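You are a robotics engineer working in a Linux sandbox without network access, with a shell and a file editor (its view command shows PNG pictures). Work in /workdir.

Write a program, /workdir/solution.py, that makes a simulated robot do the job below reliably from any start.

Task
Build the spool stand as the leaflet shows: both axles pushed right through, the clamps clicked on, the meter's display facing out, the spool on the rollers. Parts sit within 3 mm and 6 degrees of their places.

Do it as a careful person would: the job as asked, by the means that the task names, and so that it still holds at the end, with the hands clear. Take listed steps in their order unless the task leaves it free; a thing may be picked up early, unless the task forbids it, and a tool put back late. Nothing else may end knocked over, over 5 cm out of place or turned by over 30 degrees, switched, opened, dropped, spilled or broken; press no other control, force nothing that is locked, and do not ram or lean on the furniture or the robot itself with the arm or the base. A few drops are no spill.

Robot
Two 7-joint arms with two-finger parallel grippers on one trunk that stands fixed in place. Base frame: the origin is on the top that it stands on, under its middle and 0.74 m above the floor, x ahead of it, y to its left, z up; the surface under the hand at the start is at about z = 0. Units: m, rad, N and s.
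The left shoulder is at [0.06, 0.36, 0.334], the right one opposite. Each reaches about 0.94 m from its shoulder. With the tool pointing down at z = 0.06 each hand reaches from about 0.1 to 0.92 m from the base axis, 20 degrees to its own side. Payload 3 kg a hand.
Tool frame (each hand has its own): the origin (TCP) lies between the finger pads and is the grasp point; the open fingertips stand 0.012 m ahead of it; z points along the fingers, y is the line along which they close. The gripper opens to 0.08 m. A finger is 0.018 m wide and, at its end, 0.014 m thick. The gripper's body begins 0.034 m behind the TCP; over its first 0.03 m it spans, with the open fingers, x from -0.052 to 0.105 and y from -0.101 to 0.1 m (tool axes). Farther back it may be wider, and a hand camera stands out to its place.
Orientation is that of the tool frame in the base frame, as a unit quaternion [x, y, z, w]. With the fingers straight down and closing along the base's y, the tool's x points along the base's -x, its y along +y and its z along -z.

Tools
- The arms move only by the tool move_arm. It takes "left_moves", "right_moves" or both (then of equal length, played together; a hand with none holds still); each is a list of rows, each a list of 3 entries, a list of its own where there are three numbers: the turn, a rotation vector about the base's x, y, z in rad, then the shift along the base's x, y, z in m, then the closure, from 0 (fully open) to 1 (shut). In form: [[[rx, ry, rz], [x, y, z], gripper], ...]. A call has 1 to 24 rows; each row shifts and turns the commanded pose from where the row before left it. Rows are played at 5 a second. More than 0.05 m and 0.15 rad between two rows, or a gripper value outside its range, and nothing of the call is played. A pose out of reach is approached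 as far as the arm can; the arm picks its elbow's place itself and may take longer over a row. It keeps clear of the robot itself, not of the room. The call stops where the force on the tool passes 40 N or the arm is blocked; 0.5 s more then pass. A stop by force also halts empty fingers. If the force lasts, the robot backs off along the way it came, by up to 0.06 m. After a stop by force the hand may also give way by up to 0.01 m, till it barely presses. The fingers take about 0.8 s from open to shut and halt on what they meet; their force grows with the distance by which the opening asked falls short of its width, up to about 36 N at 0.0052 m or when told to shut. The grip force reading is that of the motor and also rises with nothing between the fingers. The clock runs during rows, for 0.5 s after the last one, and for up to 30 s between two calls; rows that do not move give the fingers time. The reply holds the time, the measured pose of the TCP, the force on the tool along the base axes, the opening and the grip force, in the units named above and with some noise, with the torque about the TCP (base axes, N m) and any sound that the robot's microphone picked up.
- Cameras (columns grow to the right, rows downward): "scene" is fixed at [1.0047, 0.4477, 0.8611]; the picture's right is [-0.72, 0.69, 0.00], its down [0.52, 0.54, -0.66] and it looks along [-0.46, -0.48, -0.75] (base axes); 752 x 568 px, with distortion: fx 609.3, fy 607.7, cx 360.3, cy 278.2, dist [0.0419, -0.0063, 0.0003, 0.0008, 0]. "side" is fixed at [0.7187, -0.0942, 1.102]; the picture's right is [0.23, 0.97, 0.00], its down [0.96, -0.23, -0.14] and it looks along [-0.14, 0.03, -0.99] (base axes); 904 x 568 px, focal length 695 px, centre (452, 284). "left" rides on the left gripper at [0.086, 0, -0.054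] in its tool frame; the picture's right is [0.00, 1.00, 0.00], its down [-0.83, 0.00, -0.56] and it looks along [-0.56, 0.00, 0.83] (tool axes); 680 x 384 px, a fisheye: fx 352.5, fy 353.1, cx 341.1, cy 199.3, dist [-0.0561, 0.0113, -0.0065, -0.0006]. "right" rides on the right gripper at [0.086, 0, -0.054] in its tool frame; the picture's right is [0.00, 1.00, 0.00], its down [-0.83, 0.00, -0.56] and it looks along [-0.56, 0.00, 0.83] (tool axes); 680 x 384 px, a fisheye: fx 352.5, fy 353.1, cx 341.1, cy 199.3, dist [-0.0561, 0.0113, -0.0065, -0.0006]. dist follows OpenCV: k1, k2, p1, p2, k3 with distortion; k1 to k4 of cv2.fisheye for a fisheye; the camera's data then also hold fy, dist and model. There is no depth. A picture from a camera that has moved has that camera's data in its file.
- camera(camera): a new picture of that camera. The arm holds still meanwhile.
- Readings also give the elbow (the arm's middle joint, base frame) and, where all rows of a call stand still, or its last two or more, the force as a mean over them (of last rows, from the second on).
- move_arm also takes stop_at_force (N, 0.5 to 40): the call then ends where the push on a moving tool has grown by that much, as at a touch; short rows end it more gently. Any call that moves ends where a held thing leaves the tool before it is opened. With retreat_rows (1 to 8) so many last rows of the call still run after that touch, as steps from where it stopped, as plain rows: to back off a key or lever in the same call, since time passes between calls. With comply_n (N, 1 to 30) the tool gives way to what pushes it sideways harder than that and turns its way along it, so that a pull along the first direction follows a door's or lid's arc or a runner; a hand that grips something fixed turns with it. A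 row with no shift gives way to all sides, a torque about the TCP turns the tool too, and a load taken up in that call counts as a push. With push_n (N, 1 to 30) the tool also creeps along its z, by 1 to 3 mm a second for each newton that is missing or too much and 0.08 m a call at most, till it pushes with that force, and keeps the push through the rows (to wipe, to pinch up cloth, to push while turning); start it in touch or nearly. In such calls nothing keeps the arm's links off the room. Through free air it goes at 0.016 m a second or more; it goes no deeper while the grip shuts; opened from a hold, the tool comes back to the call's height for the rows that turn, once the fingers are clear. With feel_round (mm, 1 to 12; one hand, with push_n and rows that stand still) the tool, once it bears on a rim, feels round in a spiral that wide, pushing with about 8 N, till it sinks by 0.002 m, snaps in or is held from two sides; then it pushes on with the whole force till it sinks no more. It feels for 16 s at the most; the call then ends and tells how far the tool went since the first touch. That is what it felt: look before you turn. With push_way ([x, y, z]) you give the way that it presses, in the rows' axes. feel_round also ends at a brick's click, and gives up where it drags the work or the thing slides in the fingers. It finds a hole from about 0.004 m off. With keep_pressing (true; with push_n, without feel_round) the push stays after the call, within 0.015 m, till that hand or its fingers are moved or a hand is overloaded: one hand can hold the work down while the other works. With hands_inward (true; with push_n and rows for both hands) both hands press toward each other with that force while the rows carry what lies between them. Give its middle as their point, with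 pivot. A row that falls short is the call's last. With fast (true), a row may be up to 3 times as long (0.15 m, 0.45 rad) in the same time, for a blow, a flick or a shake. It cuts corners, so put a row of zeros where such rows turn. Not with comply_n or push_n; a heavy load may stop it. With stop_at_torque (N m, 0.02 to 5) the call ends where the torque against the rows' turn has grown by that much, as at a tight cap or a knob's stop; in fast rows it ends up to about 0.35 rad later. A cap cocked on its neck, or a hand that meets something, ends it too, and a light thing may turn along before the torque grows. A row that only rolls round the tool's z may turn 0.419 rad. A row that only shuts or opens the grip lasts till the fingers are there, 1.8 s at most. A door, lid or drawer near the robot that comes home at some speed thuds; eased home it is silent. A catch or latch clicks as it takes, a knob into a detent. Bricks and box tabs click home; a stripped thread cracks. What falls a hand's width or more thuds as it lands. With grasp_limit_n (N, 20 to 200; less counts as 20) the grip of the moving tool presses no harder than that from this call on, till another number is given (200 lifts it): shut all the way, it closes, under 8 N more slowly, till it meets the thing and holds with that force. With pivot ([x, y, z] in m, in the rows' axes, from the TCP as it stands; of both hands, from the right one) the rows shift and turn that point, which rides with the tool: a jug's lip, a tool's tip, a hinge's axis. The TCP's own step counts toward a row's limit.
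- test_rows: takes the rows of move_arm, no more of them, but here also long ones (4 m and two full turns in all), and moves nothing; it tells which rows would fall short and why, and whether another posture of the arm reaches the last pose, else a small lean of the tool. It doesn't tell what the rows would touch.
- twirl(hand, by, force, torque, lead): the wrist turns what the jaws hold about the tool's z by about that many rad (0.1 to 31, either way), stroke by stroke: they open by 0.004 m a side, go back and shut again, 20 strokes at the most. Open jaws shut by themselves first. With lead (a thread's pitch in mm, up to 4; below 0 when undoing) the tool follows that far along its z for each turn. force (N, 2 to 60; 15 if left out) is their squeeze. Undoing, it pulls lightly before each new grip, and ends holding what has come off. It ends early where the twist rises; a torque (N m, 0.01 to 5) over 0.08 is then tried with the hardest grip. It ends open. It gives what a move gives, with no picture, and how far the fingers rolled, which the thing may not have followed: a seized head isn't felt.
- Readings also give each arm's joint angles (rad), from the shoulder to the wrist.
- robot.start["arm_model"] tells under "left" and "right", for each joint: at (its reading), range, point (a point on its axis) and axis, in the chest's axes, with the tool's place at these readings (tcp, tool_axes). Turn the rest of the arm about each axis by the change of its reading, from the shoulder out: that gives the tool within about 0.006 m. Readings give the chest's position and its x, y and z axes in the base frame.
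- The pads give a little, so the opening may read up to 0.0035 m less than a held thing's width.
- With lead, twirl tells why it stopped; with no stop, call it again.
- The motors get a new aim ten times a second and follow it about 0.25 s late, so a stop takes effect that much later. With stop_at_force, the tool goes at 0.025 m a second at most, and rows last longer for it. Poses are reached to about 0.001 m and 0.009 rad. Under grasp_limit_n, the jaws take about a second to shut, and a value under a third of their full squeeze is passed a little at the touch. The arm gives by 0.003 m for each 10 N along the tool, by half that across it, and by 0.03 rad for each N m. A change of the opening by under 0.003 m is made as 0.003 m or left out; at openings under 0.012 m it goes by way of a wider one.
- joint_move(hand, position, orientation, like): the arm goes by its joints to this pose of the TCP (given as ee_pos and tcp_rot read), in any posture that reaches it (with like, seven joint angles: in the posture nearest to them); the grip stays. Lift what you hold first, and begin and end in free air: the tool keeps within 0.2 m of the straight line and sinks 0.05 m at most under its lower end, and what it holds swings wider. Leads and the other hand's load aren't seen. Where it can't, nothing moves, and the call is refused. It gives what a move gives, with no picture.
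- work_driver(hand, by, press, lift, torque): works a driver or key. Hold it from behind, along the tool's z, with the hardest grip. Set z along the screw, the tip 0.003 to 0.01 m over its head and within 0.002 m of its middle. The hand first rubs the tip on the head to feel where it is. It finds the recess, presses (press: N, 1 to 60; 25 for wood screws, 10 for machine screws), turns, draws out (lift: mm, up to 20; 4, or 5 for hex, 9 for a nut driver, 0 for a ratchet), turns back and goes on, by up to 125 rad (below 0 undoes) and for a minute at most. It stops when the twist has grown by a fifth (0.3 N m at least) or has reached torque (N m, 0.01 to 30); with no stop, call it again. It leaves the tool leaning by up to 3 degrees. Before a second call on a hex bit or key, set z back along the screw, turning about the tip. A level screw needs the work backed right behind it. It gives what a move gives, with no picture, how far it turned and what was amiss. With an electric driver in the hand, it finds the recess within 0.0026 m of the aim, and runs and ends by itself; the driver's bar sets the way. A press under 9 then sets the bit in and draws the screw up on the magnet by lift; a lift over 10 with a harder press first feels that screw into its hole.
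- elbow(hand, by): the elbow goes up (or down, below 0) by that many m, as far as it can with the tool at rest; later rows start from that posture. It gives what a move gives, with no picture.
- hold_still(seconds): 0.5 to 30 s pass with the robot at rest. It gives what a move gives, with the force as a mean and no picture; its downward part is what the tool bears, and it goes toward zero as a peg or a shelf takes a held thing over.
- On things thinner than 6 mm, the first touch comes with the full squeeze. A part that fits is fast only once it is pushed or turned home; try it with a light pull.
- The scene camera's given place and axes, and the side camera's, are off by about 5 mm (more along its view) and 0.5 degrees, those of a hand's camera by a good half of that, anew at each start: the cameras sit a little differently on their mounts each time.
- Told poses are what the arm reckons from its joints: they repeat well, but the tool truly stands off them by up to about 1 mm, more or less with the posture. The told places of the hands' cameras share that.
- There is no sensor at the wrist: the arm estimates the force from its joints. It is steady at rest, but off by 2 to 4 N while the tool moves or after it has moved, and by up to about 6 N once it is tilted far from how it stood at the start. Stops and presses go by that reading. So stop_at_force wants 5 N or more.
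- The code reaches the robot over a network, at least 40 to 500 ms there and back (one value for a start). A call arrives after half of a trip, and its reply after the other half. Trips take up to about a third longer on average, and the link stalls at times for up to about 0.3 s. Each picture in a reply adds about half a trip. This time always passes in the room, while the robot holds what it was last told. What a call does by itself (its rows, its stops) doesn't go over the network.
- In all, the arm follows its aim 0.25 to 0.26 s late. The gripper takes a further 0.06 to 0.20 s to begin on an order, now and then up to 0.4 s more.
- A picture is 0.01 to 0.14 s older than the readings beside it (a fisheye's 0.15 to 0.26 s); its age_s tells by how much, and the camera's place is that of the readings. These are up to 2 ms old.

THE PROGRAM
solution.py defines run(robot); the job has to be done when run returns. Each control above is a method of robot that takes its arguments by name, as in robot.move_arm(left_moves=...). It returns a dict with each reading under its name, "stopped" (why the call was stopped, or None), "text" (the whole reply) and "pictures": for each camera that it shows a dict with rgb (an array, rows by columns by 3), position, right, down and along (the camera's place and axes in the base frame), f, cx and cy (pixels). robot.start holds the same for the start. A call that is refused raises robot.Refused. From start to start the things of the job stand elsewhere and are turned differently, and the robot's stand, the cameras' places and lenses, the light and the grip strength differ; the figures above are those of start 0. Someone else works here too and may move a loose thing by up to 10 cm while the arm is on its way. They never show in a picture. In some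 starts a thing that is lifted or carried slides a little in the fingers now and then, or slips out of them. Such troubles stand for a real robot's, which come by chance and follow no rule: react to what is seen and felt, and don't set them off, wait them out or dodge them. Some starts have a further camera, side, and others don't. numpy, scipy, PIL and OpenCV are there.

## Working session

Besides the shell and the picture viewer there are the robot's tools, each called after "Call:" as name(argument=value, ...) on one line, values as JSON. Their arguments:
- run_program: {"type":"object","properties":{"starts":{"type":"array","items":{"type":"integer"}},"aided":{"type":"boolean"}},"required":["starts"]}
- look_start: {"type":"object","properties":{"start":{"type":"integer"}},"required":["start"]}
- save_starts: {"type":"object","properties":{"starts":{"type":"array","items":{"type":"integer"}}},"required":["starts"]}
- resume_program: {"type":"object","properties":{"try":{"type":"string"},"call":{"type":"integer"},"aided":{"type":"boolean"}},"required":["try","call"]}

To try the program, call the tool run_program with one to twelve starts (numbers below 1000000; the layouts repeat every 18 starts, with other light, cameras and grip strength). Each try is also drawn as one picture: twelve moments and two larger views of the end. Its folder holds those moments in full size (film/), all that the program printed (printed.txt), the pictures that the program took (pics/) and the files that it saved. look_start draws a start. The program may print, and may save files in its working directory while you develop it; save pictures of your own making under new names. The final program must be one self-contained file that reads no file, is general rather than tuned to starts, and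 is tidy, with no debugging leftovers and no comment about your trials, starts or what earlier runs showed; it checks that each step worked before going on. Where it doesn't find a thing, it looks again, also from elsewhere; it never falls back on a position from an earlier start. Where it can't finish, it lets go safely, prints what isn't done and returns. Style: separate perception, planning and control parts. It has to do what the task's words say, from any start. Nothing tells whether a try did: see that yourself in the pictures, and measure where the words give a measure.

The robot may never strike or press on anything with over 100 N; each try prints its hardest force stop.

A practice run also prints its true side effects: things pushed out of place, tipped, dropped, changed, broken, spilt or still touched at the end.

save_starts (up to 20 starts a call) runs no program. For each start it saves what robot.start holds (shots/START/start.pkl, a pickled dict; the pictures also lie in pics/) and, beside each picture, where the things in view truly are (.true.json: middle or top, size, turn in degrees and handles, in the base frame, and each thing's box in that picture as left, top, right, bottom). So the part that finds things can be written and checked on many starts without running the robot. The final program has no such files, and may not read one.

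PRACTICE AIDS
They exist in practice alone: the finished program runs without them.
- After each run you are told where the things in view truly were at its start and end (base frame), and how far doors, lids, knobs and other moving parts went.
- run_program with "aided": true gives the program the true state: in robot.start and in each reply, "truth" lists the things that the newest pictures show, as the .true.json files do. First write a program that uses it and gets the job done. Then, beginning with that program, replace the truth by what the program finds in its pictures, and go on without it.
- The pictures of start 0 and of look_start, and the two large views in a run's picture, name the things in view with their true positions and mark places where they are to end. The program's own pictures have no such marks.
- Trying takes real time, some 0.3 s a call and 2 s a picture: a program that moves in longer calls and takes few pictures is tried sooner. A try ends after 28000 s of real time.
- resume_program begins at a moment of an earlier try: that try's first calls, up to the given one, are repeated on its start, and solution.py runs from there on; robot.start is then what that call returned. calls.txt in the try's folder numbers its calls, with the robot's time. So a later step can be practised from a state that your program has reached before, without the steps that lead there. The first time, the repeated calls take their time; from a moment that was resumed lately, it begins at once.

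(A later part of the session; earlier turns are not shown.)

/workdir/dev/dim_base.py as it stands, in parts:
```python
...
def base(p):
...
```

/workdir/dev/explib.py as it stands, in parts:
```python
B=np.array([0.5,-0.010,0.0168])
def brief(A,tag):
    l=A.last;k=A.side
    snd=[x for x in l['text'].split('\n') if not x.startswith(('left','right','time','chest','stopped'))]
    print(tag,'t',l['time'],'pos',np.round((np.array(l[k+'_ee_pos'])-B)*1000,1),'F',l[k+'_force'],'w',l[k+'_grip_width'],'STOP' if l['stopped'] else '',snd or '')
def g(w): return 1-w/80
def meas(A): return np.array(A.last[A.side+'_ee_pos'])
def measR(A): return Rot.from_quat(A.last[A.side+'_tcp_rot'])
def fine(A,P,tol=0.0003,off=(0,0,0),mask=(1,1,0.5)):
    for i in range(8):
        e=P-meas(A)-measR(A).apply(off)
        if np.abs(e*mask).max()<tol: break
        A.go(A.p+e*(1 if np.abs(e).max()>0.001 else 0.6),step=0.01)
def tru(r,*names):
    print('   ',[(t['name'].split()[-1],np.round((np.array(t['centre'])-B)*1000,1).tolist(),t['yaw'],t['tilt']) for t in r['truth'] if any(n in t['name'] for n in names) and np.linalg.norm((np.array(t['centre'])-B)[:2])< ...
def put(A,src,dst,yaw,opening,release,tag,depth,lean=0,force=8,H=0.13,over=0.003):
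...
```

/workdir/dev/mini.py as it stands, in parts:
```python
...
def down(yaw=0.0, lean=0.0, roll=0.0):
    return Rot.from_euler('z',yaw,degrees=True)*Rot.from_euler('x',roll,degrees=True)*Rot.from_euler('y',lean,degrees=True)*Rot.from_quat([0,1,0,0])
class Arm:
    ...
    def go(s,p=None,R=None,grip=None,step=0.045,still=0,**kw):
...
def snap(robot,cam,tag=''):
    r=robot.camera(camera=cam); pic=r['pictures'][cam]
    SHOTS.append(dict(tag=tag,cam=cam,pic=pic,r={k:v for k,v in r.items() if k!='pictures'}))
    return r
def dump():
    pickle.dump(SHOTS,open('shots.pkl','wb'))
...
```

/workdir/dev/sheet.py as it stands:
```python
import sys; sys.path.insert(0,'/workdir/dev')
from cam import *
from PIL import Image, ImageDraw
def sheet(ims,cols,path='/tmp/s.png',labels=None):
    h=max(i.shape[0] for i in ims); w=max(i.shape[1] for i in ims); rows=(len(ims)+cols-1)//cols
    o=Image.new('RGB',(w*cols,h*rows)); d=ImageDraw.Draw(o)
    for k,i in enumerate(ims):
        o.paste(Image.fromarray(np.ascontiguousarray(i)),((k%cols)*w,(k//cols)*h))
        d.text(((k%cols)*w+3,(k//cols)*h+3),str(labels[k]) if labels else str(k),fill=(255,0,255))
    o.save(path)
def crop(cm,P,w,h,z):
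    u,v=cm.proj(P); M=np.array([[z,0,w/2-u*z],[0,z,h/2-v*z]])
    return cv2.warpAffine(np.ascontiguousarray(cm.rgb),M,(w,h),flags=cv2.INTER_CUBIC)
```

View /tmp/s.png

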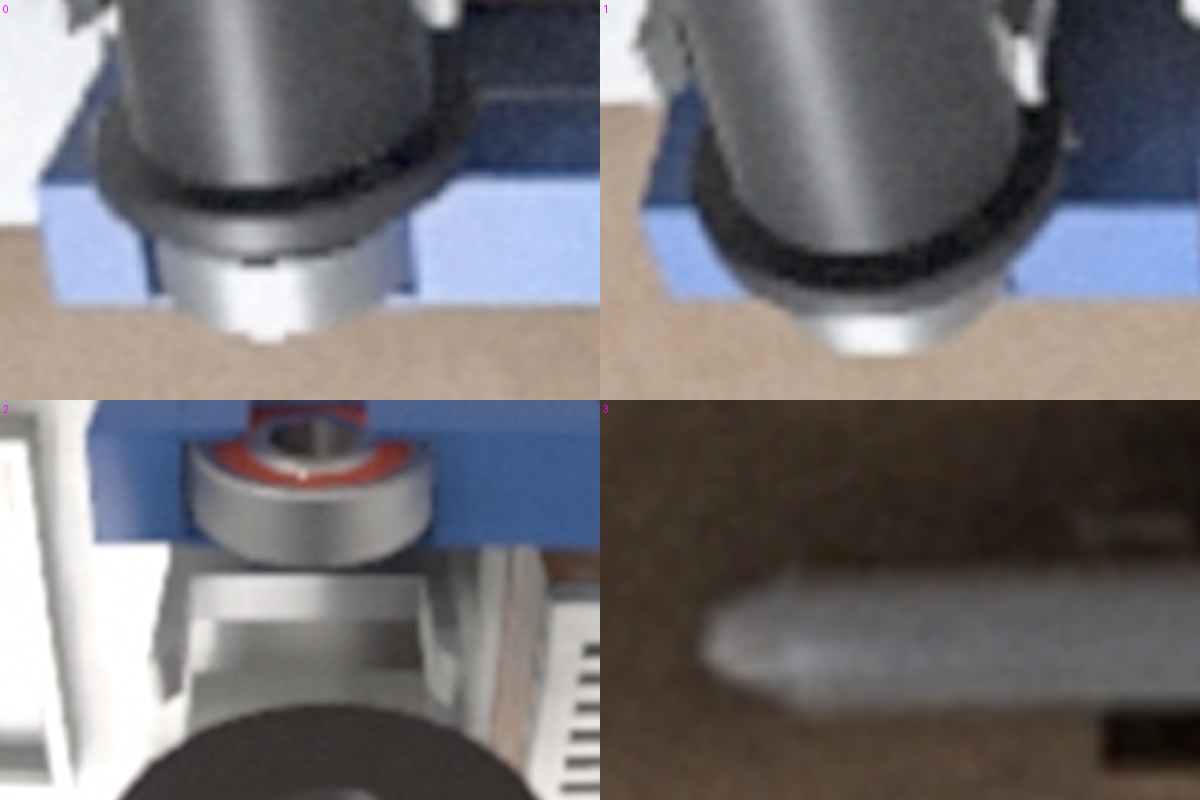

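Call:
resume_program(try="009_start0", call=246, aided=true)

```text
start 0: the program ran to its end; ended at 385 s after 16 calls; force stops 0; side effects: none; picture: runs/010_start0/film.png
truly, at the start (base frame, m): side cheek middle [0.55, -0.405, 0.027], turned 90.0 degrees; side cheek middle [0.55, -0.343, 0.027], turned 90.0 degrees; red bearing middle [0.589, -0.265, 0.019], turned 0.0 degrees; red bearing middle [0.589, -0.205, 0.019], turned 0.0 degrees; red bearing middle [0.519, -0.265, 0.019], turned 0.0 degrees; red bearing middle [0.519, -0.205, 0.019], turned 0.0 degrees; flanged roller middle [0.429, -0.235, 0.026], turned 0.0 degrees; knobbed axle middle [0.594, 0.222, 0.021], turned 0.0 degrees; flanged roller middle [0.359, -0.235, 0.026], turned 0.0 degrees; knobbed axle middle [0.534, 0.222, 0.021], turned 0.0 degrees; desiccant cartridge middle [0.57, -0.135, 0.022], turned 90.0 degrees; humidity meter middle [0.553, 0.408, 0.024], turned 125.0 degrees; filament guide middle [0.42, -0.135, 0.048], turned 90.0 degrees; sample spool middle [0.41, 0.32, 0.08], turned -142.0 degrees; bearing clamp middle [0.395, -0.405, 0.022], turned 90.0 degrees; bearing clamp middle [0.395, -0.343, 0.022], turned 90.0 degrees
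truly, at the end (base frame, m): side cheek middle [0.5, -0.046, 0.037], turned 90.0 degrees; side cheek middle [0.5, 0.026, 0.037], turned 90.0 degrees; red bearing middle [0.54, -0.046, 0.052], turned 0.0 degrees; red bearing middle [0.54, 0.026, 0.052], turned 0.0 degrees; red bearing middle [0.46, -0.046, 0.052], turned 0.0 degrees; red bearing middle [0.46, 0.026, 0.052], turned 0.0 degrees; flanged roller middle [0.539, -0.009, 0.051], turned 0.0 degrees; knobbed axle middle [0.559, 0.102, 0.015], turned 169.0 degrees; flanged roller middle [0.46, -0.01, 0.051], turned 0.0 degrees; knobbed axle middle [0.535, 0.222, 0.021], turned 0.0 degrees; desiccant cartridge middle [0.5, -0.01, 0.032], turned 90.0 degrees; humidity meter middle [0.553, 0.408, 0.024], turned 124.0 degrees; filament guide middle [0.42, -0.135, 0.048], turned 90.0 degrees; sample spool middle [0.41, 0.32, 0.08], turned -120.0 degrees; bearing clamp middle [0.395, -0.405, 0.022], turned 90.0 degrees; bearing clamp middle [0.395, -0.343, 0.022], turned 90.0 degrees
grasp t 376.7 pos [ 94.7 281.1   7. ] F [-2.3, -2.1, 0.4] w 0.0164  
[{'name': 'knobbed axle', 'centre': [0.594, 0.221, 0.091], 'size': [0.018, 0.018, 0.109], 'yaw': 0.0, 'tilt': 90, 'foot_top_z': [0.081, 0.102]}, {'name': 'knobbed axle', 'centre': [0.535, 0.222, 0.021], 'size': [0.018, 0.018, 0.109], 'yaw': 0.0, 'tilt': 90, 'foot_top_z': [0.01, 0.031]}]
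[0.5944 0.27   0.0944] [-0.70660512  0.70760456  0.00199888  0.00099944]
STOP stopped in row 4 (left hand): the held thing left the tool; the commanded pose is now the measured one
 hover t 383.2 pos [ 39.8 149.6  38.5] F [-0.1, -1.6, 0.1] w 0.0  
    [('axle', [59.0, 112.0, -1.8], 169.0, 87)]
```

Call:
resume_program(try="009_start0", call=246, aided=true)

```text
start 0: the program ran to its end; ended at 383 s after 14 calls; force stops 0; side effects: stand axle1 is still touched; picture: runs/011_start0/film.png
truly, at the start (base frame, m): side cheek middle [0.55, -0.405, 0.027], turned 90.0 degrees; side cheek middle [0.55, -0.343, 0.027], turned 90.0 degrees; red bearing middle [0.589, -0.265, 0.019], turned 0.0 degrees; red bearing middle [0.589, -0.205, 0.019], turned 0.0 degrees; red bearing middle [0.519, -0.265, 0.019], turned 0.0 degrees; red bearing middle [0.519, -0.205, 0.019], turned 0.0 degrees; flanged roller middle [0.429, -0.235, 0.026], turned 0.0 degrees; knobbed axle middle [0.594, 0.222, 0.021], turned 0.0 degrees; flanged roller middle [0.359, -0.235, 0.026], turned 0.0 degrees; knobbed axle middle [0.534, 0.222, 0.021], turned 0.0 degrees; desiccant cartridge middle [0.57, -0.135, 0.022], turned 90.0 degrees; humidity meter middle [0.553, 0.408, 0.024], turned 125.0 degrees; filament guide middle [0.42, -0.135, 0.048], turned 90.0 degrees; sample spool middle [0.41, 0.32, 0.08], turned -142.0 degrees; bearing clamp middle [0.395, -0.405, 0.022], turned 90.0 degrees; bearing clamp middle [0.395, -0.343, 0.022], turned 90.0 degrees
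truly, at the end (base frame, m): side cheek middle [0.5, -0.046, 0.037], turned 90.0 degrees; side cheek middle [0.5, 0.026, 0.037], turned 90.0 degrees; red bearing middle [0.54, -0.046, 0.052], turned 0.0 degrees; red bearing middle [0.54, 0.026, 0.052], turned 0.0 degrees; red bearing middle [0.46, -0.046, 0.052], turned 0.0 degrees; red bearing middle [0.46, 0.026, 0.052], turned 0.0 degrees; flanged roller middle [0.539, -0.009, 0.051], turned 0.0 degrees; knobbed axle middle [0.54, 0.09, 0.053], turned -2.0 degrees; flanged roller middle [0.46, -0.01, 0.051], turned 0.0 degrees; knobbed axle middle [0.535, 0.222, 0.021], turned 0.0 degrees; desiccant cartridge middle [0.5, -0.01, 0.032], turned 90.0 degrees; humidity meter middle [0.553, 0.408, 0.024], turned 124.0 degrees; filament guide middle [0.42, -0.135, 0.048], turned 90.0 degrees; sample spool middle [0.41, 0.32, 0.08], turned -111.0 degrees; bearing clamp middle [0.395, -0.405, 0.022], turned 90.0 degrees; bearing clamp middle [0.395, -0.343, 0.022], turned 90.0 degrees
grasp t 374.2 pos [ 94.4 281.3   6.9] F [-1.8, -1.8, 0.7] w 0.0164  
[{'name': 'knobbed axle', 'centre': [0.595, 0.221, 0.092], 'size': [0.018, 0.018, 0.109], 'yaw': 0.0, 'tilt': 90, 'foot_top_z': [0.081, 0.102]}, {'name': 'knobbed axle', 'centre': [0.535, 0.222, 0.021], 'size': [0.018, 0.018, 0.109], 'yaw': 0.0, 'tilt': 90, 'foot_top_z': [0.01, 0.031]}]
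[0.5944 0.2707 0.0945] [-0.70660512  0.70760456  0.00199888  0.00099944]
 hover t 380.4 pos [ 40.  149.7  38.7] F [-1.9, -1.7, -0.2] w 0.0164  
    [('axle', [40.0, 100.0, 36.2], -2.0, 90)]
```

```bash
cd /workdir && tail -3 runs/011_start0/calls.txt; cat > dev/exp5.py <<'E'
def run(robot):
    L=Arm(robot,'left'); A=L; A.grip=1.0
    DX,DZ=__DX__,__DZ__
    try:
        dst=B+np.array([40+DX,42+10.5,35.2+2.9+DZ])/1000+[0,-0.001,0]
        off=np.array([0.1035,0,0.003])
        A.go(None,down(90))
        fine(A,dst+[0,0.094-0.1035,-0.003],off=off,mask=(1,.3,1)); brief(A,'hover'); r=snap(robot,'left','h'); tru(r,'axle')
        for d in [4,4,4,5,10,15,15,15,10,5,5,3]:
            A.go(A.p-[0,d/1000,0],step=0.002,stop_at_force=10); brief(A,' push'); 
            if A.last['stopped'] or meas(A)[1]-B[1]<0.13 and 0: break
            if abs(A.last['left_force'][1])>5 and d>3: r=snap(robot,'left','p'); tru(r,'axle','cheek')
        A.go(still=2); snap(robot,'left','axle seated'); A.go(grip=g(30)); A.go(A.p+[0,0,0.05],step=0.02,still=2); r=snap(robot,'side','axle done'); tru(r,'axle','cheek','roller')
    finally: dump()
E
cat > dev/mk.sh <<'E'
#!/bin/bash
# usage: mk.sh exp.py KEY=VAL ...
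cd /workdir; f=$1; shift; cat dev/mini.py dev/explib.py dev/$f > solution.py
for kv in "$@"; do sed -i "s/__${kv%%=*}__/${kv#*=}/g" solution.py; done
E
chmod +x dev/mk.sh; dev/mk.sh exp5.py DX=0 DZ=0
```

```text
258 380.9 s camera
259 381.5 s camera
260 382.1 s camera
```

Call:
resume_program(try="011_start0", call=257, aided=true)

```text
start 0: the program ran to its end; ended at 413 s after 20 calls; force stops 0; side effects: none; picture: runs/012_start0/film.png
truly, at the start (base frame, m): side cheek middle [0.55, -0.405, 0.027], turned 90.0 degrees; side cheek middle [0.55, -0.343, 0.027], turned 90.0 degrees; red bearing middle [0.589, -0.265, 0.019], turned 0.0 degrees; red bearing middle [0.589, -0.205, 0.019], turned 0.0 degrees; red bearing middle [0.519, -0.265, 0.019], turned 0.0 degrees; red bearing middle [0.519, -0.205, 0.019], turned 0.0 degrees; flanged roller middle [0.429, -0.235, 0.026], turned 0.0 degrees; knobbed axle middle [0.594, 0.222, 0.021], turned 0.0 degrees; flanged roller middle [0.359, -0.235, 0.026], turned 0.0 degrees; knobbed axle middle [0.534, 0.222, 0.021], turned 0.0 degrees; desiccant cartridge middle [0.57, -0.135, 0.022], turned 90.0 degrees; humidity meter middle [0.553, 0.408, 0.024], turned 125.0 degrees; filament guide middle [0.42, -0.135, 0.048], turned 90.0 degrees; sample spool middle [0.41, 0.32, 0.08], turned -142.0 degrees; bearing clamp middle [0.395, -0.405, 0.022], turned 90.0 degrees; bearing clamp middle [0.395, -0.343, 0.022], turned 90.0 degrees
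truly, at the end (base frame, m): side cheek middle [0.5, -0.046, 0.037], turned 90.0 degrees; side cheek middle [0.5, 0.026, 0.037], turned 90.0 degrees; red bearing middle [0.541, -0.047, 0.052], turned 0.0 degrees; red bearing middle [0.54, 0.026, 0.052], turned 180.0 degrees; red bearing middle [0.46, -0.046, 0.052], turned 0.0 degrees; red bearing middle [0.46, 0.026, 0.052], turned 0.0 degrees; flanged roller middle [0.54, -0.01, 0.051], turned 0.0 degrees; knobbed axle middle [0.541, -0.006, 0.051], turned 0.0 degrees; flanged roller middle [0.46, -0.011, 0.051], turned 0.0 degrees; knobbed axle middle [0.535, 0.221, 0.021], turned 0.0 degrees; desiccant cartridge middle [0.5, -0.01, 0.032], turned 90.0 degrees; humidity meter middle [0.553, 0.408, 0.024], turned 124.0 degrees; filament guide middle [0.42, -0.135, 0.048], turned 90.0 degrees; sample spool middle [0.41, 0.32, 0.08], turned -119.0 degrees; bearing clamp middle [0.395, -0.405, 0.022], turned 90.0 degrees; bearing clamp middle [0.395, -0.343, 0.022], turned 90.0 degrees
hover t 382.8 pos [ 39.8 145.7  38.5] F [-1.3, -1.8, -0.5] w 0.0164  
    [('axle', [41.0, 96.0, 35.2], 1.0, 90)]
 push t 385.1 pos [ 39.7 141.2  38.5] F [-1.4, -2.3, -0.2] w 0.0164  
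 push t 386.6 pos [ 39.5 137.8  39.3] F [-1.5, -2.1, -0.3] w 0.0164  
 push t 388.1 pos [ 40.  134.   38.2] F [-1.5, -1.5, 0.1] w 0.0164  
 push t 389.7 pos [ 39.7 127.9  38.6] F [-1.3, -1.4, 0.6] w 0.0164  
 push t 391.7 pos [ 40.3 118.1  38.3] F [-1.0, -0.2, 0.0] w 0.0164  
 push t 394.3 pos [ 40.1 103.   38.8] F [-2.3, -1.3, 0.8] w 0.0164  
 push t 396.8 pos [39.9 88.1 38.7] F [-1.0, -2.2, -0.1] w 0.0164  
 push t 399.4 pos [39.7 72.6 38.7] F [-1.7, -2.0, 1.5] w 0.0164  
 push t 401.5 pos [39.8 62.8 38.4] F [-0.7, -1.1, 1.4] w 0.0164  
 push t 403.1 pos [40.  57.4 38.3] F [-1.4, -0.8, 0.5] w 0.0164  
 push t 404.6 pos [39.8 52.7 38.4] F [-1.5, -0.6, 0.3] w 0.0164  
 push t 405.9 pos [40.3 52.  38.7] F [-2.7, 5.6, 1.3] w 0.0164  
    [('cheek', [0.0, -36.0, 20.2], 90.0, 0), ('cheek', [0.0, 36.0, 20.2], 90.0, 0), ('roller', [40.0, 0.0, 34.2], 0.0, 90), ('axle', [41.0, 4.0, 34.2], 0.0, 90), ('roller', [-40.0, -1.0, 34.2], 0.0, 90)]
```

```bash
cd /workdir && cat > dev/exp6.py <<'E'
def run(robot):
    L=Arm(robot,'left'); A=L; A.grip=1.0
    off=np.array([0.1035,0,0.003]); A.go(None,down(90))
    for DX,DZ in __L__:
        dst=B+np.array([40+DX,42+10.5,35.2+2.9+DZ])/1000+[0,-0.001,0]
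        fine(A,dst+[0,0.094-0.1035,-0.003],off=off,mask=(1,.3,1)); r=snap(robot,'left','h'); print(DX,DZ,np.round((meas(A)+measR(A).apply(off)-B)*1000,1)); tru(r,'axle')
        F=[]
        for d in [3,2,2,2,3,4,4]:
            A.go(A.p-[0,d/1000,0],step=0.001,stop_at_force=6); F.append((round((meas(A)-B)[1]*1000-103.5,1),A.last['left_force'][1]))
            if A.last['stopped'] or A.last['left_force'][1]>3: break
        print('   ',[(float(a),b) for a,b in F],A.last['left_force'])
        A.go([A.p[0],B[1]+0.147,A.p[2]],step=0.005); r=snap(robot,'side'); tru(r,'cheek')
E
dev/mk.sh exp6.py 'L=((1,0),(0,1),(0,-1),(-1,0),(0,1.5),(0,-1.5),(1.5,0),(0,2),(0,-2),(2,0),(0,-2.5),(0,2.5))'
```

```text
(no output)
```

Call:
resume_program(try="011_start0", call=257, aided=true)

```text
start 0: the program ran to its end; ended at 602 s after 158 calls; force stops 0; side effects: stand axle1 is still touched; stand roller1 does not stay where it was left; stand bearing4 does not stay where it was left; stand roller2 does not stay where it was left; picture: runs/013_start0/film.png
truly, at the start (base frame, m): side cheek middle [0.55, -0.405, 0.027], turned 90.0 degrees; side cheek middle [0.55, -0.343, 0.027], turned 90.0 degrees; red bearing middle [0.589, -0.265, 0.019], turned 0.0 degrees; red bearing middle [0.589, -0.205, 0.019], turned 0.0 degrees; red bearing middle [0.519, -0.265, 0.019], turned 0.0 degrees; red bearing middle [0.519, -0.205, 0.019], turned 0.0 degrees; flanged roller middle [0.429, -0.235, 0.026], turned 0.0 degrees; knobbed axle middle [0.594, 0.222, 0.021], turned 0.0 degrees; flanged roller middle [0.359, -0.235, 0.026], turned 0.0 degrees; knobbed axle middle [0.534, 0.222, 0.021], turned 0.0 degrees; desiccant cartridge middle [0.57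, -0.135, 0.022], turned 90.0 degrees; humidity meter middle [0.553, 0.408, 0.024], turned 125.0 degrees; filament guide middle [0.42, -0.135, 0.048], turned 90.0 degrees; sample spool middle [0.41, 0.32, 0.08], turned -142.0 degrees; bearing clamp middle [0.395, -0.405, 0.022], turned 90.0 degrees; bearing clamp middle [0.395, -0.343, 0.022], turned 90.0 degrees
truly, at the end (base frame, m): side cheek middle [0.5, -0.047, 0.037], turned 90.0 degrees; side cheek middle [0.5, 0.025, 0.037], turned 90.0 degrees; red bearing middle [0.54, -0.048, 0.052], turned 17.0 degrees; red bearing middle [0.54, 0.023, 0.052], turned 135.0 degrees; red bearing middle [0.46, -0.048, 0.052], turned 17.0 degrees; red bearing middle [0.461, 0.023, 0.052], turned 31.0 degrees; flanged roller middle [0.54, -0.012, 0.051], turned 6.0 degrees; knobbed axle middle [0.54, 0.08, 0.056], turned -6.0 degrees; flanged roller middle [0.46, -0.012, 0.051], turned 6.0 degrees; knobbed axle middle [0.535, 0.221, 0.021], turned 0.0 degrees; desiccant cartridge middle [0.5, -0.01, 0.032], turned 90.0 degrees; humidity meter middle [0.553, 0.408, 0.024], turned 124.0 degrees; filament guide middle [0.42, -0.135, 0.048], turned 90.0 degrees; sample spool middle [0.41, 0.32, 0.08], turned -117.0 degrees; bearing clamp middle [0.395, -0.405, 0.022], turned 90.0 degrees; bearing clamp middle [0.395, -0.343, 0.022], turned 90.0 degrees
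.0), (21.7, -1.2)] [-0.9, -1.2, 0.7]
    [('cheek', [0.0, -36.0, 20.2], 90.0, 0), ('cheek', [0.0, 36.0, 20.2], 90.0, 0)]
-1 0 [39.1 41.7 34.9]
    [('axle', [39.0, 95.0, 35.2], 1.0, 90)]
    [(38.9, -1.4), (36.4, -1.4), (35.3, -0.8), (32.1, 0.0), (29.0, -0.4), (25.9, -0.4), (21.1, -0.5)] [-2.1, -0.5, 0.1]
    [('cheek', [0.0, -36.0, 20.2], 90.0, 0), ('cheek', [0.0, 36.0, 20.2], 90.0, 0)]
0 1.5 [40.2 41.6 36.8]
    [('axle', [40.0, 95.0, 37.2], 2.0, 90)]
    [(38.5, -0.7), (37.2, -0.2), (34.5, -0.4), (33.0, -0.5), (29.2, -0.7), (25.9, -0.3), (21.1, -0.6)] [-2.1, -0.6, 0.7]
    [('cheek', [0.0, -36.0, 20.2], 90.0, 0), ('cheek', [0.0, 36.0, 20.2], 90.0, 0)]
0 -1.5 [39.9 42.4 33.8]
    [('axle', [40.0, 96.0, 34.2], 2.0, 90)]
    [(39.6, 0.5), (36.1, 0.5), (35.3, 0.6), (31.9, 0.8), (29.8, 0.0), (24.8, -0.2), (21.6, -0.5)] [-1.9, -0.5, 1.2]
    [('cheek', [0.0, -36.0, 20.2], 90.0, 0), ('cheek', [0.0, 36.0, 20.2], 90.0, 0)]
1.5 0 [41.6 42.1 35.3]
    [('axle', [41.0, 96.0, 36.2], 0.0, 90)]
    [(39.0, -1.2), (36.0, -0.9), (34.4, -0.8), (33.0, -0.9), (28.8, -1.2), (26.2, -1.7), (21.6, -1.3)] [-2.9, -1.3, 0.1]
    [('cheek', [0.0, -36.0, 20.2], 90.0, 0), ('cheek', [0.0, 36.0, 20.2], 90.0, 0)]
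0 2 [39.9 42.9 37.1]
    [('axle', [40.0, 96.0, 38.2], 1.0, 90)]
    [(39.6, -1.2), (36.7, -0.1), (35.5, -0.7), (32.5, -0.3), (29.3, -0.6), (25.1, -1.0), (21.5, -0.7)] [-1.3, -0.7, -0.5]
    [('cheek', [0.0, -36.0, 20.2], 90.0, 0), ('cheek', [0.0, 36.0, 20.2], 90.0, 0)]
0 -2 [39.6 42.9 32.7]
    [('axle', [39.0, 96.0, 33.2], 1.0, 90)]
    [(39.3, 0.1), (36.2, -0.6), (35.0, 0.2), (32.2, 0.0), (29.8, -0.1), (25.0, -0.3), (21.8, -0.2)] [-0.5, -0.2, 1.0]
    [('cheek', [0.0, -36.0, 20.2], 90.0, 0), ('cheek', [0.0, 36.0, 20.2], 90.0, 0)]
2 0 [41.9 41.8 35.3]
    [('axle', [42.0, 95.0, 36.2], -2.0, 90)]
    [(38.8, -1.4), (36.7, -0.8), (34.0, -0.4), (32.5, -0.4), (29.3, -0.2), (25.9, -0.9), (21.0, -1.1)] [-1.7, -1.1, -0.6]
    [('cheek', [0.0, -36.0, 20.2], 90.0, 0), ('cheek', [1.0, 36.0, 20.2], 90.0, 0)]
0 -2.5 [40.3 42.3 32.5]
    [('axle', [40.0, 96.0, 34.2], -2.0, 90)]
    [(39.1, -0.1), (37.6, -0.3), (34.5, 0.1), (33.2, 0.8), (29.9, -0.2), (25.3, -0.1), (21.9, -0.5)] [-0.7, -0.5, 2.0]
    [('cheek', [0.0, -36.0, 20.2], 90.0, 0), ('cheek', [0.0, 36.0, 20.2], 90.0, 0)]
0 2.5 [40.3 41.4 37.4]
    [('axle', [40.0, 95.0, 39.2], -6.0, 91)]
    [(38.9, -1.2), (37.2, 1.6), (36.7, 3.1)] [-1.3, 3.1, 0.1]
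    [('cheek', [0.0, -37.0, 20.2], 90.0, 3), ('cheek', [0.0, 35.0, 20.2], 90.0, 5)]
```

```bash
cd /workdir && cut -c1-200 runs/013_start0/printed.txt
```

```text
1 0 [41.2 41.7 35. ]
    [('axle', [42.0, 95.0, 35.2], 1.0, 90)]
    [(39.1, -1.7), (36.2, -1.0), (34.7, -0.9), (32.2, -0.8), (28.6, -1.2), (25.4, -1.1), (20.8, -1.3)] [-1.4, -1.3, 0.6]
    [('cheek', [0.0, -36.0, 20.2], 90.0, 0), ('cheek', [0.0, 36.0, 20.2], 90.0, 0)]
0 1 [39.8 41.5 35.5]
    [('axle', [40.0, 95.0, 36.2], 1.0, 90)]
    [(38.2, -1.1), (37.0, -1.4), (34.0, -1.5), (32.7, -1.0), (29.3, -0.4), (25.3, -1.9), (20.9, -1.4)] [-0.9, -1.4, 0.1]
    [('cheek', [0.0, -36.0, 20.2], 90.0, 0), ('cheek', [0.0, 36.0, 20.2], 90.0, 0)]
0 -1 [40.  41.6 34.1]
    [('axle', [40.0, 95.0, 34.2], 1.0, 90)]
    [(37.7, -0.9), (36.6, -1.1), (34.1, -1.1), (31.8, -1.3), (29.1, -1.3), (24.6, -1.0), (21.7, -1.2)] [-0.9, -1.2, 0.7]
    [('cheek', [0.0, -36.0, 20.2], 90.0, 0), ('cheek', [0.0, 36.0, 20.2], 90.0, 0)]
-1 0 [39.1 41.7 34.9]
    [('axle', [39.0, 95.0, 35.2], 1.0, 90)]
    [(38.9, -1.4), (36.4, -1.4), (35.3, -0.8), (32.1, 0.0), (29.0, -0.4), (25.9, -0.4), (21.1, -0.5)] [-2.1, -0.5, 0.1]
    [('cheek', [0.0, -36.0, 20.2], 90.0, 0), ('cheek', [0.0, 36.0, 20.2], 90.0, 0)]
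0 1.5 [40.2 41.6 36.8]
    [('axle', [40.0, 95.0, 37.2], 2.0, 90)]
    [(38.5, -0.7), (37.2, -0.2), (34.5, -0.4), (33.0, -0.5), (29.2, -0.7), (25.9, -0.3), (21.1, -0.6)] [-2.1, -0.6, 0.7]
    [('cheek', [0.0, -36.0, 20.2], 90.0, 0), ('cheek', [0.0, 36.0, 20.2], 90.0, 0)]
0 -1.5 [39.9 42.4 33.8]
    [('axle', [40.0, 96.0, 34.2], 2.0, 90)]
    [(39.6, 0.5), (36.1, 0.5), (35.3, 0.6), (31.9, 0.8), (29.8, 0.0), (24.8, -0.2), (21.6, -0.5)] [-1.9, -0.5, 1.2]
    [('cheek', [0.0, -36.0, 20.2], 90.0, 0), ('cheek', [0.0, 36.0, 20.2], 90.0, 0)]
1.5 0 [41.6 42.1 35.3]
    [('axle', [41.0, 96.0, 36.2], 0.0, 90)]
    [(39.0, -1.2), (36.0, -0.9), (34.4, -0.8), (33.0, -0.9), (28.8, -1.2), (26.2, -1.7), (21.6, -1.3)] [-2.9, -1.3, 0.1]
    [('cheek', [0.0, -36.0, 20.2], 90.0, 0), ('cheek', [0.0, 36.0, 20.2], 90.0, 0)]
0 2 [39.9 42.9 37.1]
    [('axle', [40.0, 96.0, 38.2], 1.0, 90)]
    [(39.6, -1.2), (36.7, -0.1), (35.5, -0.7), (32.5, -0.3), (29.3, -0.6), (25.1, -1.0), (21.5, -0.7)] [-1.3, -0.7, -0.5]
    [('cheek', [0.0, -36.0, 20.2], 90.0, 0), ('cheek', [0.0, 36.0, 20.2], 90.0, 0)]
0 -2 [39.6 42.9 32.7]
    [('axle', [39.0, 96.0, 33.2], 1.0, 90)]
    [(39.3, 0.1), (36.2, -0.6), (35.0, 0.2), (32.2, 0.0), (29.8, -0.1), (25.0, -0.3), (21.8, -0.2)] [-0.5, -0.2, 1.0]
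    [('cheek', [0.0, -36.0, 20.2], 90.0, 0), ('cheek', [0.0, 36.0, 20.2], 90.0, 0)]
2 0 [41.9 41.8 35.3]
    [('axle', [42.0, 95.0, 36.2], -2.0, 90)]
    [(38.8, -1.4), (36.7, -0.8), (34.0, -0.4), (32.5, -0.4), (29.3, -0.2), (25.9, -0.9), (21.0, -1.1)] [-1.7, -1.1, -0.6]
    [('cheek', [0.0, -36.0, 20.2], 90.0, 0), ('cheek', [1.0, 36.0, 20.2], 90.0, 0)]
0 -2.5 [40.3 42.3 32.5]
    [('axle', [40.0, 96.0, 34.2], -2.0, 90)]
    [(39.1, -0.1), (37.6, -0.3), (34.5, 0.1), (33.2, 0.8), (29.9, -0.2), (25.3, -0.1), (21.9, -0.5)] [-0.7, -0.5, 2.0]
    [('cheek', [0.0, -36.0, 20.2], 90.0, 0), ('cheek', [0.0, 36.0, 20.2], 90.0, 0)]
0 2.5 [40.3 41.4 37.4]
    [('axle', [40.0, 95.0, 39.2], -6.0, 91)]
    [(38.9, -1.2), (37.2, 1.6), (36.7, 3.1)] [-1.3, 3.1, 0.1]
    [('cheek', [0.0, -37.0, 20.2], 90.0, 3), ('cheek', [0.0, 35.0, 20.2], 90.0, 5)]
```

```bash
cd /workdir
tail -2 runs/012_start0/calls.txt
cat > dev/exp7.py <<'E'
def run(robot):
    L=Arm(robot,'left'); R=Arm(robot,'right'); A=L
    try:
        A.go(A.p+[0,0,0.03],down(90))
        src=np.array([.535,.2215+.0385+.0105,.024]); Rr=down(90)
        A.go([src[0],src[1],0.12],Rr,g(36)); A.go(src,step=0.02,still=1); fine(A,src); A.go(grip=1.0); brief(A,'grasp'); A.go(src+[0,0,0.07],step=0.02,still=2); r=snap(robot,'left','axle lifted')
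        dst=B+np.array([-40,42+10.5,38.1])/1000+[0,-0.001,0]; off=np.array([0.1035,0,0.003])
        A.go(dst+[0,0.098,0.04]); A.go(dst+[0,0.098,0],step=0.02,still=2)
        fine(A,dst+[0,0.094-0.1035,-0.003],off=off,mask=(1,.3,1)); r=snap(robot,'left','axle hover')
        for d in [10,20,30,30,4]:
            A.go(A.p-[0,d/1000,0],step=0.002,stop_at_force=6); brief(A,' push'); snap(robot,'left','axle push')
        A.go(grip=g(30)); A.go(A.p+[0,0,0.08],step=0.02,still=2); r=snap(robot,'left','axle done'); tru(r,'axle')
        L.go([0.5,0.35,0.3],down(0))
        for src,y in (([.395,-.343,.008+.026],36),([.395,-.405,.008+.026],-36)):
            A=R; src=np.array(src); dst=B+np.array([0,y,25+26])/1000
            A.go([A.p[0],A.p[1],0.13]); A.go([src[0],src[1],0.13],down(0),g(32)); A.go(src+[0,0,0.04],still=2); snap(robot,'right','clamp over')
            A.go(src,step=0.02,still=1); fine(A,src); A.go(grip=1.0); A.go(src+[0,0,0.03],step=0.01);A.go([src[0],src[1],.13],still=2); snap(robot,'right','clamp lifted')
            A.go([dst[0],dst[1],.13]); A.go(dst+[0,0,0.025],still=2); snap(robot,'right','clamp hover'); fine(A,dst+[0,0,0.014])
            for d in (4,3,2,1,1,1,1,1,1,1,1,1,1,1,1,1,1,1,1):
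                A.go(A.p-[0,0,d/1000],step=0.001); brief(A,' c%.1f'%((A.p-B)[2]*1000))
                if A.last['right_force'][2]>28: break
            A.go(A.p+[0,0,0.006],step=0.002); brief(A,' back'); r=snap(robot,'right','clamp seated'); tru(r,'clamp')
            for i in range(5 if y>0 else 0):
                A.go(A.p+[0,0,0.001],step=0.002); brief(A,' pull')
                if A.last['right_force'][2]<-4: break
            A.go(grip=g(24)); A.go(A.p+[0,0,0.04],step=0.02,still=2); r=snap(robot,'right','clamp done'); tru(r,'clamp')
        put(R,[.42,-.135,.008+.071],[-85,0,71],90,32,24,'guide',.018,H=0.17)
        R.go([0.5,-0.3,0.25],down(0))
        put(L,[.41,.32,.08+.05],[0,0,156],0,70,70,'spool',.01,H=0.26,force=6)
        snap(robot,'scene','end'); snap(robot,'side','end')
    finally: dump()
E
dev/mk.sh exp7.py
```

```text
276 411.7 s move_arm
277 412.2 s camera
```

Call:
resume_program(try="012_start0", call=276, aided=true)

```text
start 0: the program ran to its end; ended at 696 s after 200 calls; force stops 0; side effects: none; picture: runs/014_start0/film.png
truly, at the start (base frame, m): side cheek middle [0.55, -0.405, 0.027], turned 90.0 degrees; side cheek middle [0.55, -0.343, 0.027], turned 90.0 degrees; red bearing middle [0.589, -0.265, 0.019], turned 0.0 degrees; red bearing middle [0.589, -0.205, 0.019], turned 0.0 degrees; red bearing middle [0.519, -0.265, 0.019], turned 0.0 degrees; red bearing middle [0.519, -0.205, 0.019], turned 0.0 degrees; flanged roller middle [0.429, -0.235, 0.026], turned 0.0 degrees; knobbed axle middle [0.594, 0.222, 0.021], turned 0.0 degrees; flanged roller middle [0.359, -0.235, 0.026], turned 0.0 degrees; knobbed axle middle [0.534, 0.222, 0.021], turned 0.0 degrees; desiccant cartridge middle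 [0.57, -0.135, 0.022], turned 90.0 degrees; humidity meter middle [0.553, 0.408, 0.024], turned 125.0 degrees; filament guide middle [0.42, -0.135, 0.048], turned 90.0 degrees; sample spool middle [0.41, 0.32, 0.08], turned -142.0 degrees; bearing clamp middle [0.395, -0.405, 0.022], turned 90.0 degrees; bearing clamp middle [0.395, -0.343, 0.022], turned 90.0 degrees
truly, at the end (base frame, m): side cheek middle [0.501, -0.045, 0.037], turned 90.0 degrees; side cheek middle [0.501, 0.027, 0.037], turned 90.0 degrees; red bearing middle [0.541, -0.045, 0.052], turned 0.0 degrees; red bearing middle [0.46, -0.045, 0.052], turned 0.0 degrees; flanged roller middle [0.541, -0.01, 0.051], turned 0.0 degrees; knobbed axle middle [0.541, -0.005, 0.051], turned 0.0 degrees; flanged roller middle [0.46, -0.01, 0.051], turned 0.0 degrees; knobbed axle middle [0.46, -0.005, 0.051], turned 0.0 degrees; desiccant cartridge middle [0.5, -0.009, 0.032], turned 90.0 degrees; humidity meter middle [0.553, 0.408, 0.024], turned 124.0 degrees; filament guide middle [0.416, -0.01, 0.058], turned 90.0 degrees; sample spool middle [0.41, 0.32, 0.08], turned -180.0 degrees; bearing clamp middle [0.501, -0.045, 0.058], turned 90.0 degrees; bearing clamp middle [0.501, 0.027, 0.058], turned 90.0 degrees; spool stand base middle [0.501, -0.009, 0.032], turned 90.0 degrees; spool stand kit board middle [0.48, -0.01, 0.013], turned 90.0 degrees

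    [('clamp', [1.0, 37.0, 41.2], 90.0, 1)]
 pull t 527.2 pos [ 0.5 37.2 52.7] F [-2.1, -1.5, 13.5] w 0.0113  
 pull t 528.4 pos [ 0.6 37.1 52.7] F [-1.4, -0.9, 11.2] w 0.0113  
 pull t 529.6 pos [ 0.6 37.1 52.8] F [-0.7, -0.3, 8.9] w 0.0113  
 pull t 530.7 pos [ 0.5 37.  52.8] F [0.0, 0.4, 6.4] w 0.0113  
 pull t 531.8 pos [ 0.4 37.  52.8] F [0.5, 1.0, 4.1] w 0.0113  
    [('clamp', [1.0, 36.0, 41.2], 90.0, 0)]
 c61.0 t 568.9 pos [  0.7 -36.2  61.1] F [-0.5, 0.5, 0.5] w 0.0113  
 c58.0 t 570.6 pos [  0.2 -35.6  58.5] F [1.1, 0.2, 0.9] w 0.0113  
 c56.0 t 572.3 pos [  0.2 -36.4  56. ] F [1.0, 0.9, 0.5] w 0.0113  
 c55.0 t 573.7 pos [  0.4 -36.2  54.9] F [1.1, 1.0, -0.1] w 0.0113  
 c54.0 t 575.0 pos [  0.6 -36.2  54.6] F [1.4, 0.5, 1.9] w 0.0113  
 c53.0 t 576.4 pos [  0.5 -36.1  54.6] F [1.2, 0.4, 3.2] w 0.0113  
 c52.0 t 577.6 pos [  0.7 -35.9  54.5] F [1.2, 0.5, 5.5] w 0.0113  
 c51.0 t 579.0 pos [  0.7 -36.1  54.4] F [2.0, 0.9, 7.4] w 0.0113  
 c50.0 t 580.4 pos [  0.9 -35.7  54.4] F [0.5, 1.3, 9.9] w 0.0113  
 c49.0 t 581.7 pos [  1.1 -35.5  54.3] F [-0.1, 1.3, 12.0] w 0.0113  
 c48.0 t 583.0 pos [  1.3 -35.2  54.3] F [-1.5, 0.3, 14.2] w 0.0113  
 c47.0 t 584.4 pos [  1.4 -35.2  54.2] F [-0.6, 0.9, 16.1] w 0.0113  
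 c46.0 t 585.8 pos [  1.5 -35.1  54.1] F [-1.4, 0.6, 18.5] w 0.0113  
 c45.0 t 587.1 pos [  1.3 -35.5  52.9] F [-2.6, -1.1, 19.9] w 0.0113  ['heard: snap']
 c44.0 t 588.4 pos [  1.3 -35.2  52.8] F [-4.6, -2.7, 22.6] w 0.0113  
 c43.0 t 589.8 pos [  1.3 -35.3  52.8] F [-3.4, -1.9, 24.4] w 0.0113  
 c42.0 t 591.1 pos [  1.4 -35.2  52.8] F [-4.0, -2.3, 26.8] w 0.0113  
 c41.0 t 592.4 pos [  1.4 -35.1  52.8] F [-4.6, -2.9, 29.4] w 0.0113  
 back t 594.2 pos [  1.4 -35.3  52.9] F [-0.4, 0.3, 14.1] w 0.0113  
    [('clamp', [1.0, -35.0, 41.2], 90.0, 0), ('clamp', [1.0, 37.0, 41.2], 90.0, 0)]
    [('clamp', [1.0, -35.0, 41.2], 90.0, 0), ('clamp', [1.0, 37.0, 41.2], 90.0, 0)]
guide grasp t 615.8 pos [ -80.1 -125.1   62.5] F [-0.1, 0.2, -0.3] w 0.0117  
 rim t 633.3 pos [-85.6  -0.1  90.4] F [0.3, 0.8, 0.3] w 0.0117  
 down t 636.8 pos [-84.4   0.5  72.2] F [1.0, -0.1, 1.0] w 0.0117 STOP 
    [('guide', [-84.0, 1.0, 41.2], 90.0, 0)]
spool grasp t 665.4 pos [-89.8 329.7 113.8] F [-1.2, -1.7, 1.4] w 0.0441  
STOP stopped in row 2 (left hand): the held thing left the tool; the commanded pose is now the measured one
 rim t 685.8 pos [ -0.2   0.2 167.5] F [-1.9, -0.9, 0.0] w 0.0  
 down t 688.3 pos [ -0.5   0.2 153.3] F [-1.8, -0.6, 0.3] w 0.0  
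    []
```

```bash
cd /workdir && cut -c1-200 runs/014_start0/printed.txt | head -48
```

```text
grasp t 422.1 pos [ 35.2 280.5   7.5] F [-0.3, -1.6, 1.4] w 0.0164  
 push t 440.9 pos [-40.  135.2  37.5] F [-0.5, -1.2, 2.0] w 0.0164  
 push t 444.7 pos [-39.9 115.9  37.7] F [-1.7, -0.4, 0.6] w 0.0164  
 push t 449.2 pos [-40.   85.4  37.9] F [-2.2, -1.1, 0.1] w 0.0164  
 push t 453.7 pos [-39.9  54.8  38.1] F [-1.3, 0.9, 0.6] w 0.0164  
 push t 455.9 pos [-39.7  51.9  38.1] F [-1.8, 1.4, 1.2] w 0.0164  
    [('axle', [40.0, 4.0, 34.2], 0.0, 90), ('axle', [-40.0, 3.0, 34.2], 0.0, 90)]
 c60.5 t 499.4 pos [-0.2 35.7 60.8] F [-1.4, 0.2, 1.1] w 0.0113  
 c57.5 t 501.2 pos [ 0.  35.5 58. ] F [-0.2, 1.1, -0.4] w 0.0113  
 c55.5 t 502.7 pos [ 0.2 35.3 55.6] F [-1.4, 0.6, 0.2] w 0.0113  
 c54.5 t 504.1 pos [-0.5 36.3 54.6] F [-1.0, 0.2, 0.5] w 0.0113  
 c53.5 t 505.4 pos [-0.4 36.4 54.2] F [-1.3, -1.1, 2.0] w 0.0113  
 c52.5 t 506.7 pos [-0.4 36.4 54.2] F [-1.7, -1.2, 3.2] w 0.0113  
 c51.5 t 508.0 pos [-0.3 36.6 54.1] F [-1.8, -1.5, 5.3] w 0.0113  
 c50.5 t 509.3 pos [-0.1 36.6 54.1] F [-1.6, -2.1, 7.2] w 0.0113  
 c49.5 t 510.6 pos [ 0.  36.5 54.1] F [-1.0, -1.9, 8.9] w 0.0113  
 c48.5 t 512.0 pos [ 0.1 36.6 54. ] F [-1.4, -2.1, 11.1] w 0.0113  
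 c47.5 t 513.3 pos [ 0.2 36.8 54. ] F [-2.2, -2.8, 13.5] w 0.0113  
 c46.5 t 514.6 pos [ 0.2 37.  53.9] F [-2.9, -3.3, 15.9] w 0.0113  
 c45.5 t 515.9 pos [ 0.3 37.3 53.7] F [-3.6, -4.0, 18.2] w 0.0113  
 c44.5 t 517.2 pos [ 0.3 36.5 52.9] F [-5.8, -3.2, 19.3] w 0.0113  ['heard: snap']
 c43.5 t 518.5 pos [ 0.3 36.5 52.8] F [-4.1, -3.3, 20.9] w 0.0113  
 c42.5 t 519.9 pos [ 0.4 36.6 52.8] F [-4.6, -3.9, 23.2] w 0.0113  
 c41.5 t 521.2 pos [ 0.5 36.7 52.8] F [-5.3, -4.5, 25.5] w 0.0113  
 c40.5 t 522.5 pos [ 0.5 36.9 52.7] F [-5.9, -5.0, 27.8] w 0.0113  
 c39.5 t 523.9 pos [ 0.5 37.3 52.6] F [-6.5, -5.8, 30.2] w 0.0113  
 back t 525.4 pos [ 0.5 37.2 52.7] F [-2.8, -2.4, 16.2] w 0.0113  
    [('clamp', [1.0, 37.0, 41.2], 90.0, 1)]
 pull t 527.2 pos [ 0.5 37.2 52.7] F [-2.1, -1.5, 13.5] w 0.0113  
 pull t 528.4 pos [ 0.6 37.1 52.7] F [-1.4, -0.9, 11.2] w 0.0113  
 pull t 529.6 pos [ 0.6 37.1 52.8] F [-0.7, -0.3, 8.9] w 0.0113  
 pull t 530.7 pos [ 0.5 37.  52.8] F [0.0, 0.4, 6.4] w 0.0113  
 pull t 531.8 pos [ 0.4 37.  52.8] F [0.5, 1.0, 4.1] w 0.0113  
    [('clamp', [1.0, 36.0, 41.2], 90.0, 0)]
 c61.0 t 568.9 pos [  0.7 -36.2  61.1] F [-0.5, 0.5, 0.5] w 0.0113  
 c58.0 t 570.6 pos [  0.2 -35.6  58.5] F [1.1, 0.2, 0.9] w 0.0113  
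 c56.0 t 572.3 pos [  0.2 -36.4  56. ] F [1.0, 0.9, 0.5] w 0.0113  
 c55.0 t 573.7 pos [  0.4 -36.2  54.9] F [1.1, 1.0, -0.1] w 0.0113  
 c54.0 t 575.0 pos [  0.6 -36.2  54.6] F [1.4, 0.5, 1.9] w 0.0113  
 c53.0 t 576.4 pos [  0.5 -36.1  54.6] F [1.2, 0.4, 3.2] w 0.0113  
 c52.0 t 577.6 pos [  0.7 -35.9  54.5] F [1.2, 0.5, 5.5] w 0.0113  
 c51.0 t 579.0 pos [  0.7 -36.1  54.4] F [2.0, 0.9, 7.4] w 0.0113  
 c50.0 t 580.4 pos [  0.9 -35.7  54.4] F [0.5, 1.3, 9.9] w 0.0113  
 c49.0 t 581.7 pos [  1.1 -35.5  54.3] F [-0.1, 1.3, 12.0] w 0.0113  
 c48.0 t 583.0 pos [  1.3 -35.2  54.3] F [-1.5, 0.3, 14.2] w 0.0113  
 c47.0 t 584.4 pos [  1.4 -35.2  54.2] F [-0.6, 0.9, 16.1] w 0.0113  
 c46.0 t 585.8 pos [  1.5 -35.1  54.1] F [-1.4, 0.6, 18.5] w 0.0113  
 c45.0 t 587.1 pos [  1.3 -35.5  52.9] F [-2.6, -1.1, 19.9] w 0.0113  ['heard: snap']
```

```bash
cd /workdir
python3 - <<'E'
import sys; sys.path.insert(0,'dev')
from sheet import *
S=pickle.load(open('runs/014_start0/shots.pkl','rb'))
print([(i,s['tag']) for i,s in enumerate(S)])
seen=set()
for s in S:
    for t in s['r']['truth']:
        if t['name'] not in seen: seen.add(t['name']); print(t)
import glob,json
n=0
for f in glob.glob('shots/*/pics/*.true.json'):
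    for t in json.load(open(f))['things']:
        if 'base' in t['name'] or 'board' in t['name']: n+=1; print(f,t) if n<5 else 0
print(n)
idx=[i for i,s in enumerate(S) if s['tag'] in('axle push','clamp hover','guide hover','spool hover')]
idx=[idx[k] for k in (1,3,5,6,7,8)]
sheet([S[i]['pic']['rgb'] for i in idx],2,labels=[S[i]['tag'] for i in idx])
E
```

```text
[(0, 'axle lifted'), (1, 'axle hover'), (2, 'axle push'), (3, 'axle push'), (4, 'axle push'), (5, 'axle push'), (6, 'axle push'), (7, 'axle done'), (8, 'clamp over'), (9, 'clamp lifted'), (10, 'clamp hover'), (11, 'clamp seated'), (12, 'clamp done'), (13, 'clamp over'), (14, 'clamp lifted'), (15, 'clamp hover'), (16, 'clamp seated'), (17, 'clamp done'), (18, 'guide over'), (19, 'guide lifted'), (20, 'guide hover'), (21, 'guide seated'), (22, 'guide done'), (23, 'spool over'), (24, 'spool lifted'), (25, 'spool hover'), (26, 'spool seated'), (27, 'spool done'), (28, 'end'), (29, 'end')]
{'name': 'side cheek', 'centre': [0.5, -0.046, 0.037], 'size': [0.012, 0.12, 0.037], 'yaw': 90.0, 'tilt': 0, 'foot_top_z': [0.018, 0.055]}
{'name': 'red bearing', 'centre': [0.541, -0.046, 0.052], 'size': [0.022, 0.022, 0.007], 'yaw': 0.0, 'tilt': 90, 'foot_top_z': [0.039, 0.064]}
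{'name': 'flanged roller', 'centre': [0.54, -0.01, 0.051], 'size': [0.032, 0.032, 0.058], 'yaw': 1.0, 'tilt': 90, 'foot_top_z': [0.03, 0.072]}
{'name': 'knobbed axle', 'centre': [0.541, -0.006, 0.051], 'size': [0.018, 0.018, 0.109], 'yaw': 0.0, 'tilt': 90, 'foot_top_z': [0.04, 0.062]}
{'name': 'desiccant cartridge', 'centre': [0.5, -0.01, 0.032], 'size': [0.036, 0.028, 0.028], 'yaw': 90.0, 'tilt': 0, 'foot_top_z': [0.018, 0.046]}
{'name': 'humidity meter', 'centre': [0.553, 0.408, 0.024], 'size': [0.048, 0.014, 0.032], 'yaw': 124.0, 'tilt': 0, 'foot_top_z': [0.008, 0.04]}
{'name': 'filament guide', 'centre': [0.42, -0.135, 0.048], 'size': [0.024, 0.012, 0.08], 'yaw': 90.0, 'tilt': 0, 'foot_top_z': [0.008, 0.088]}
{'name': 'sample spool', 'centre': [0.411, 0.321, 0.08], 'size': [0.14, 0.14, 0.044], 'yaw': -98.0, 'tilt': 91, 'foot_top_z': [0.009, 0.15]}
{'name': 'bearing clamp', 'centre': [0.395, -0.405, 0.022], 'size': [0.012, 0.12, 0.028], 'yaw': 90.0, 'tilt': 0, 'foot_top_z': [0.008, 0.036]}
{'name': 'spool stand base', 'centre': [0.501, -0.009, 0.032], 'size': [0.116, 0.196, 0.047], 'yaw': 90.0, 'tilt': 0, 'foot_top_z': [0.008, 0.055]}
0
```

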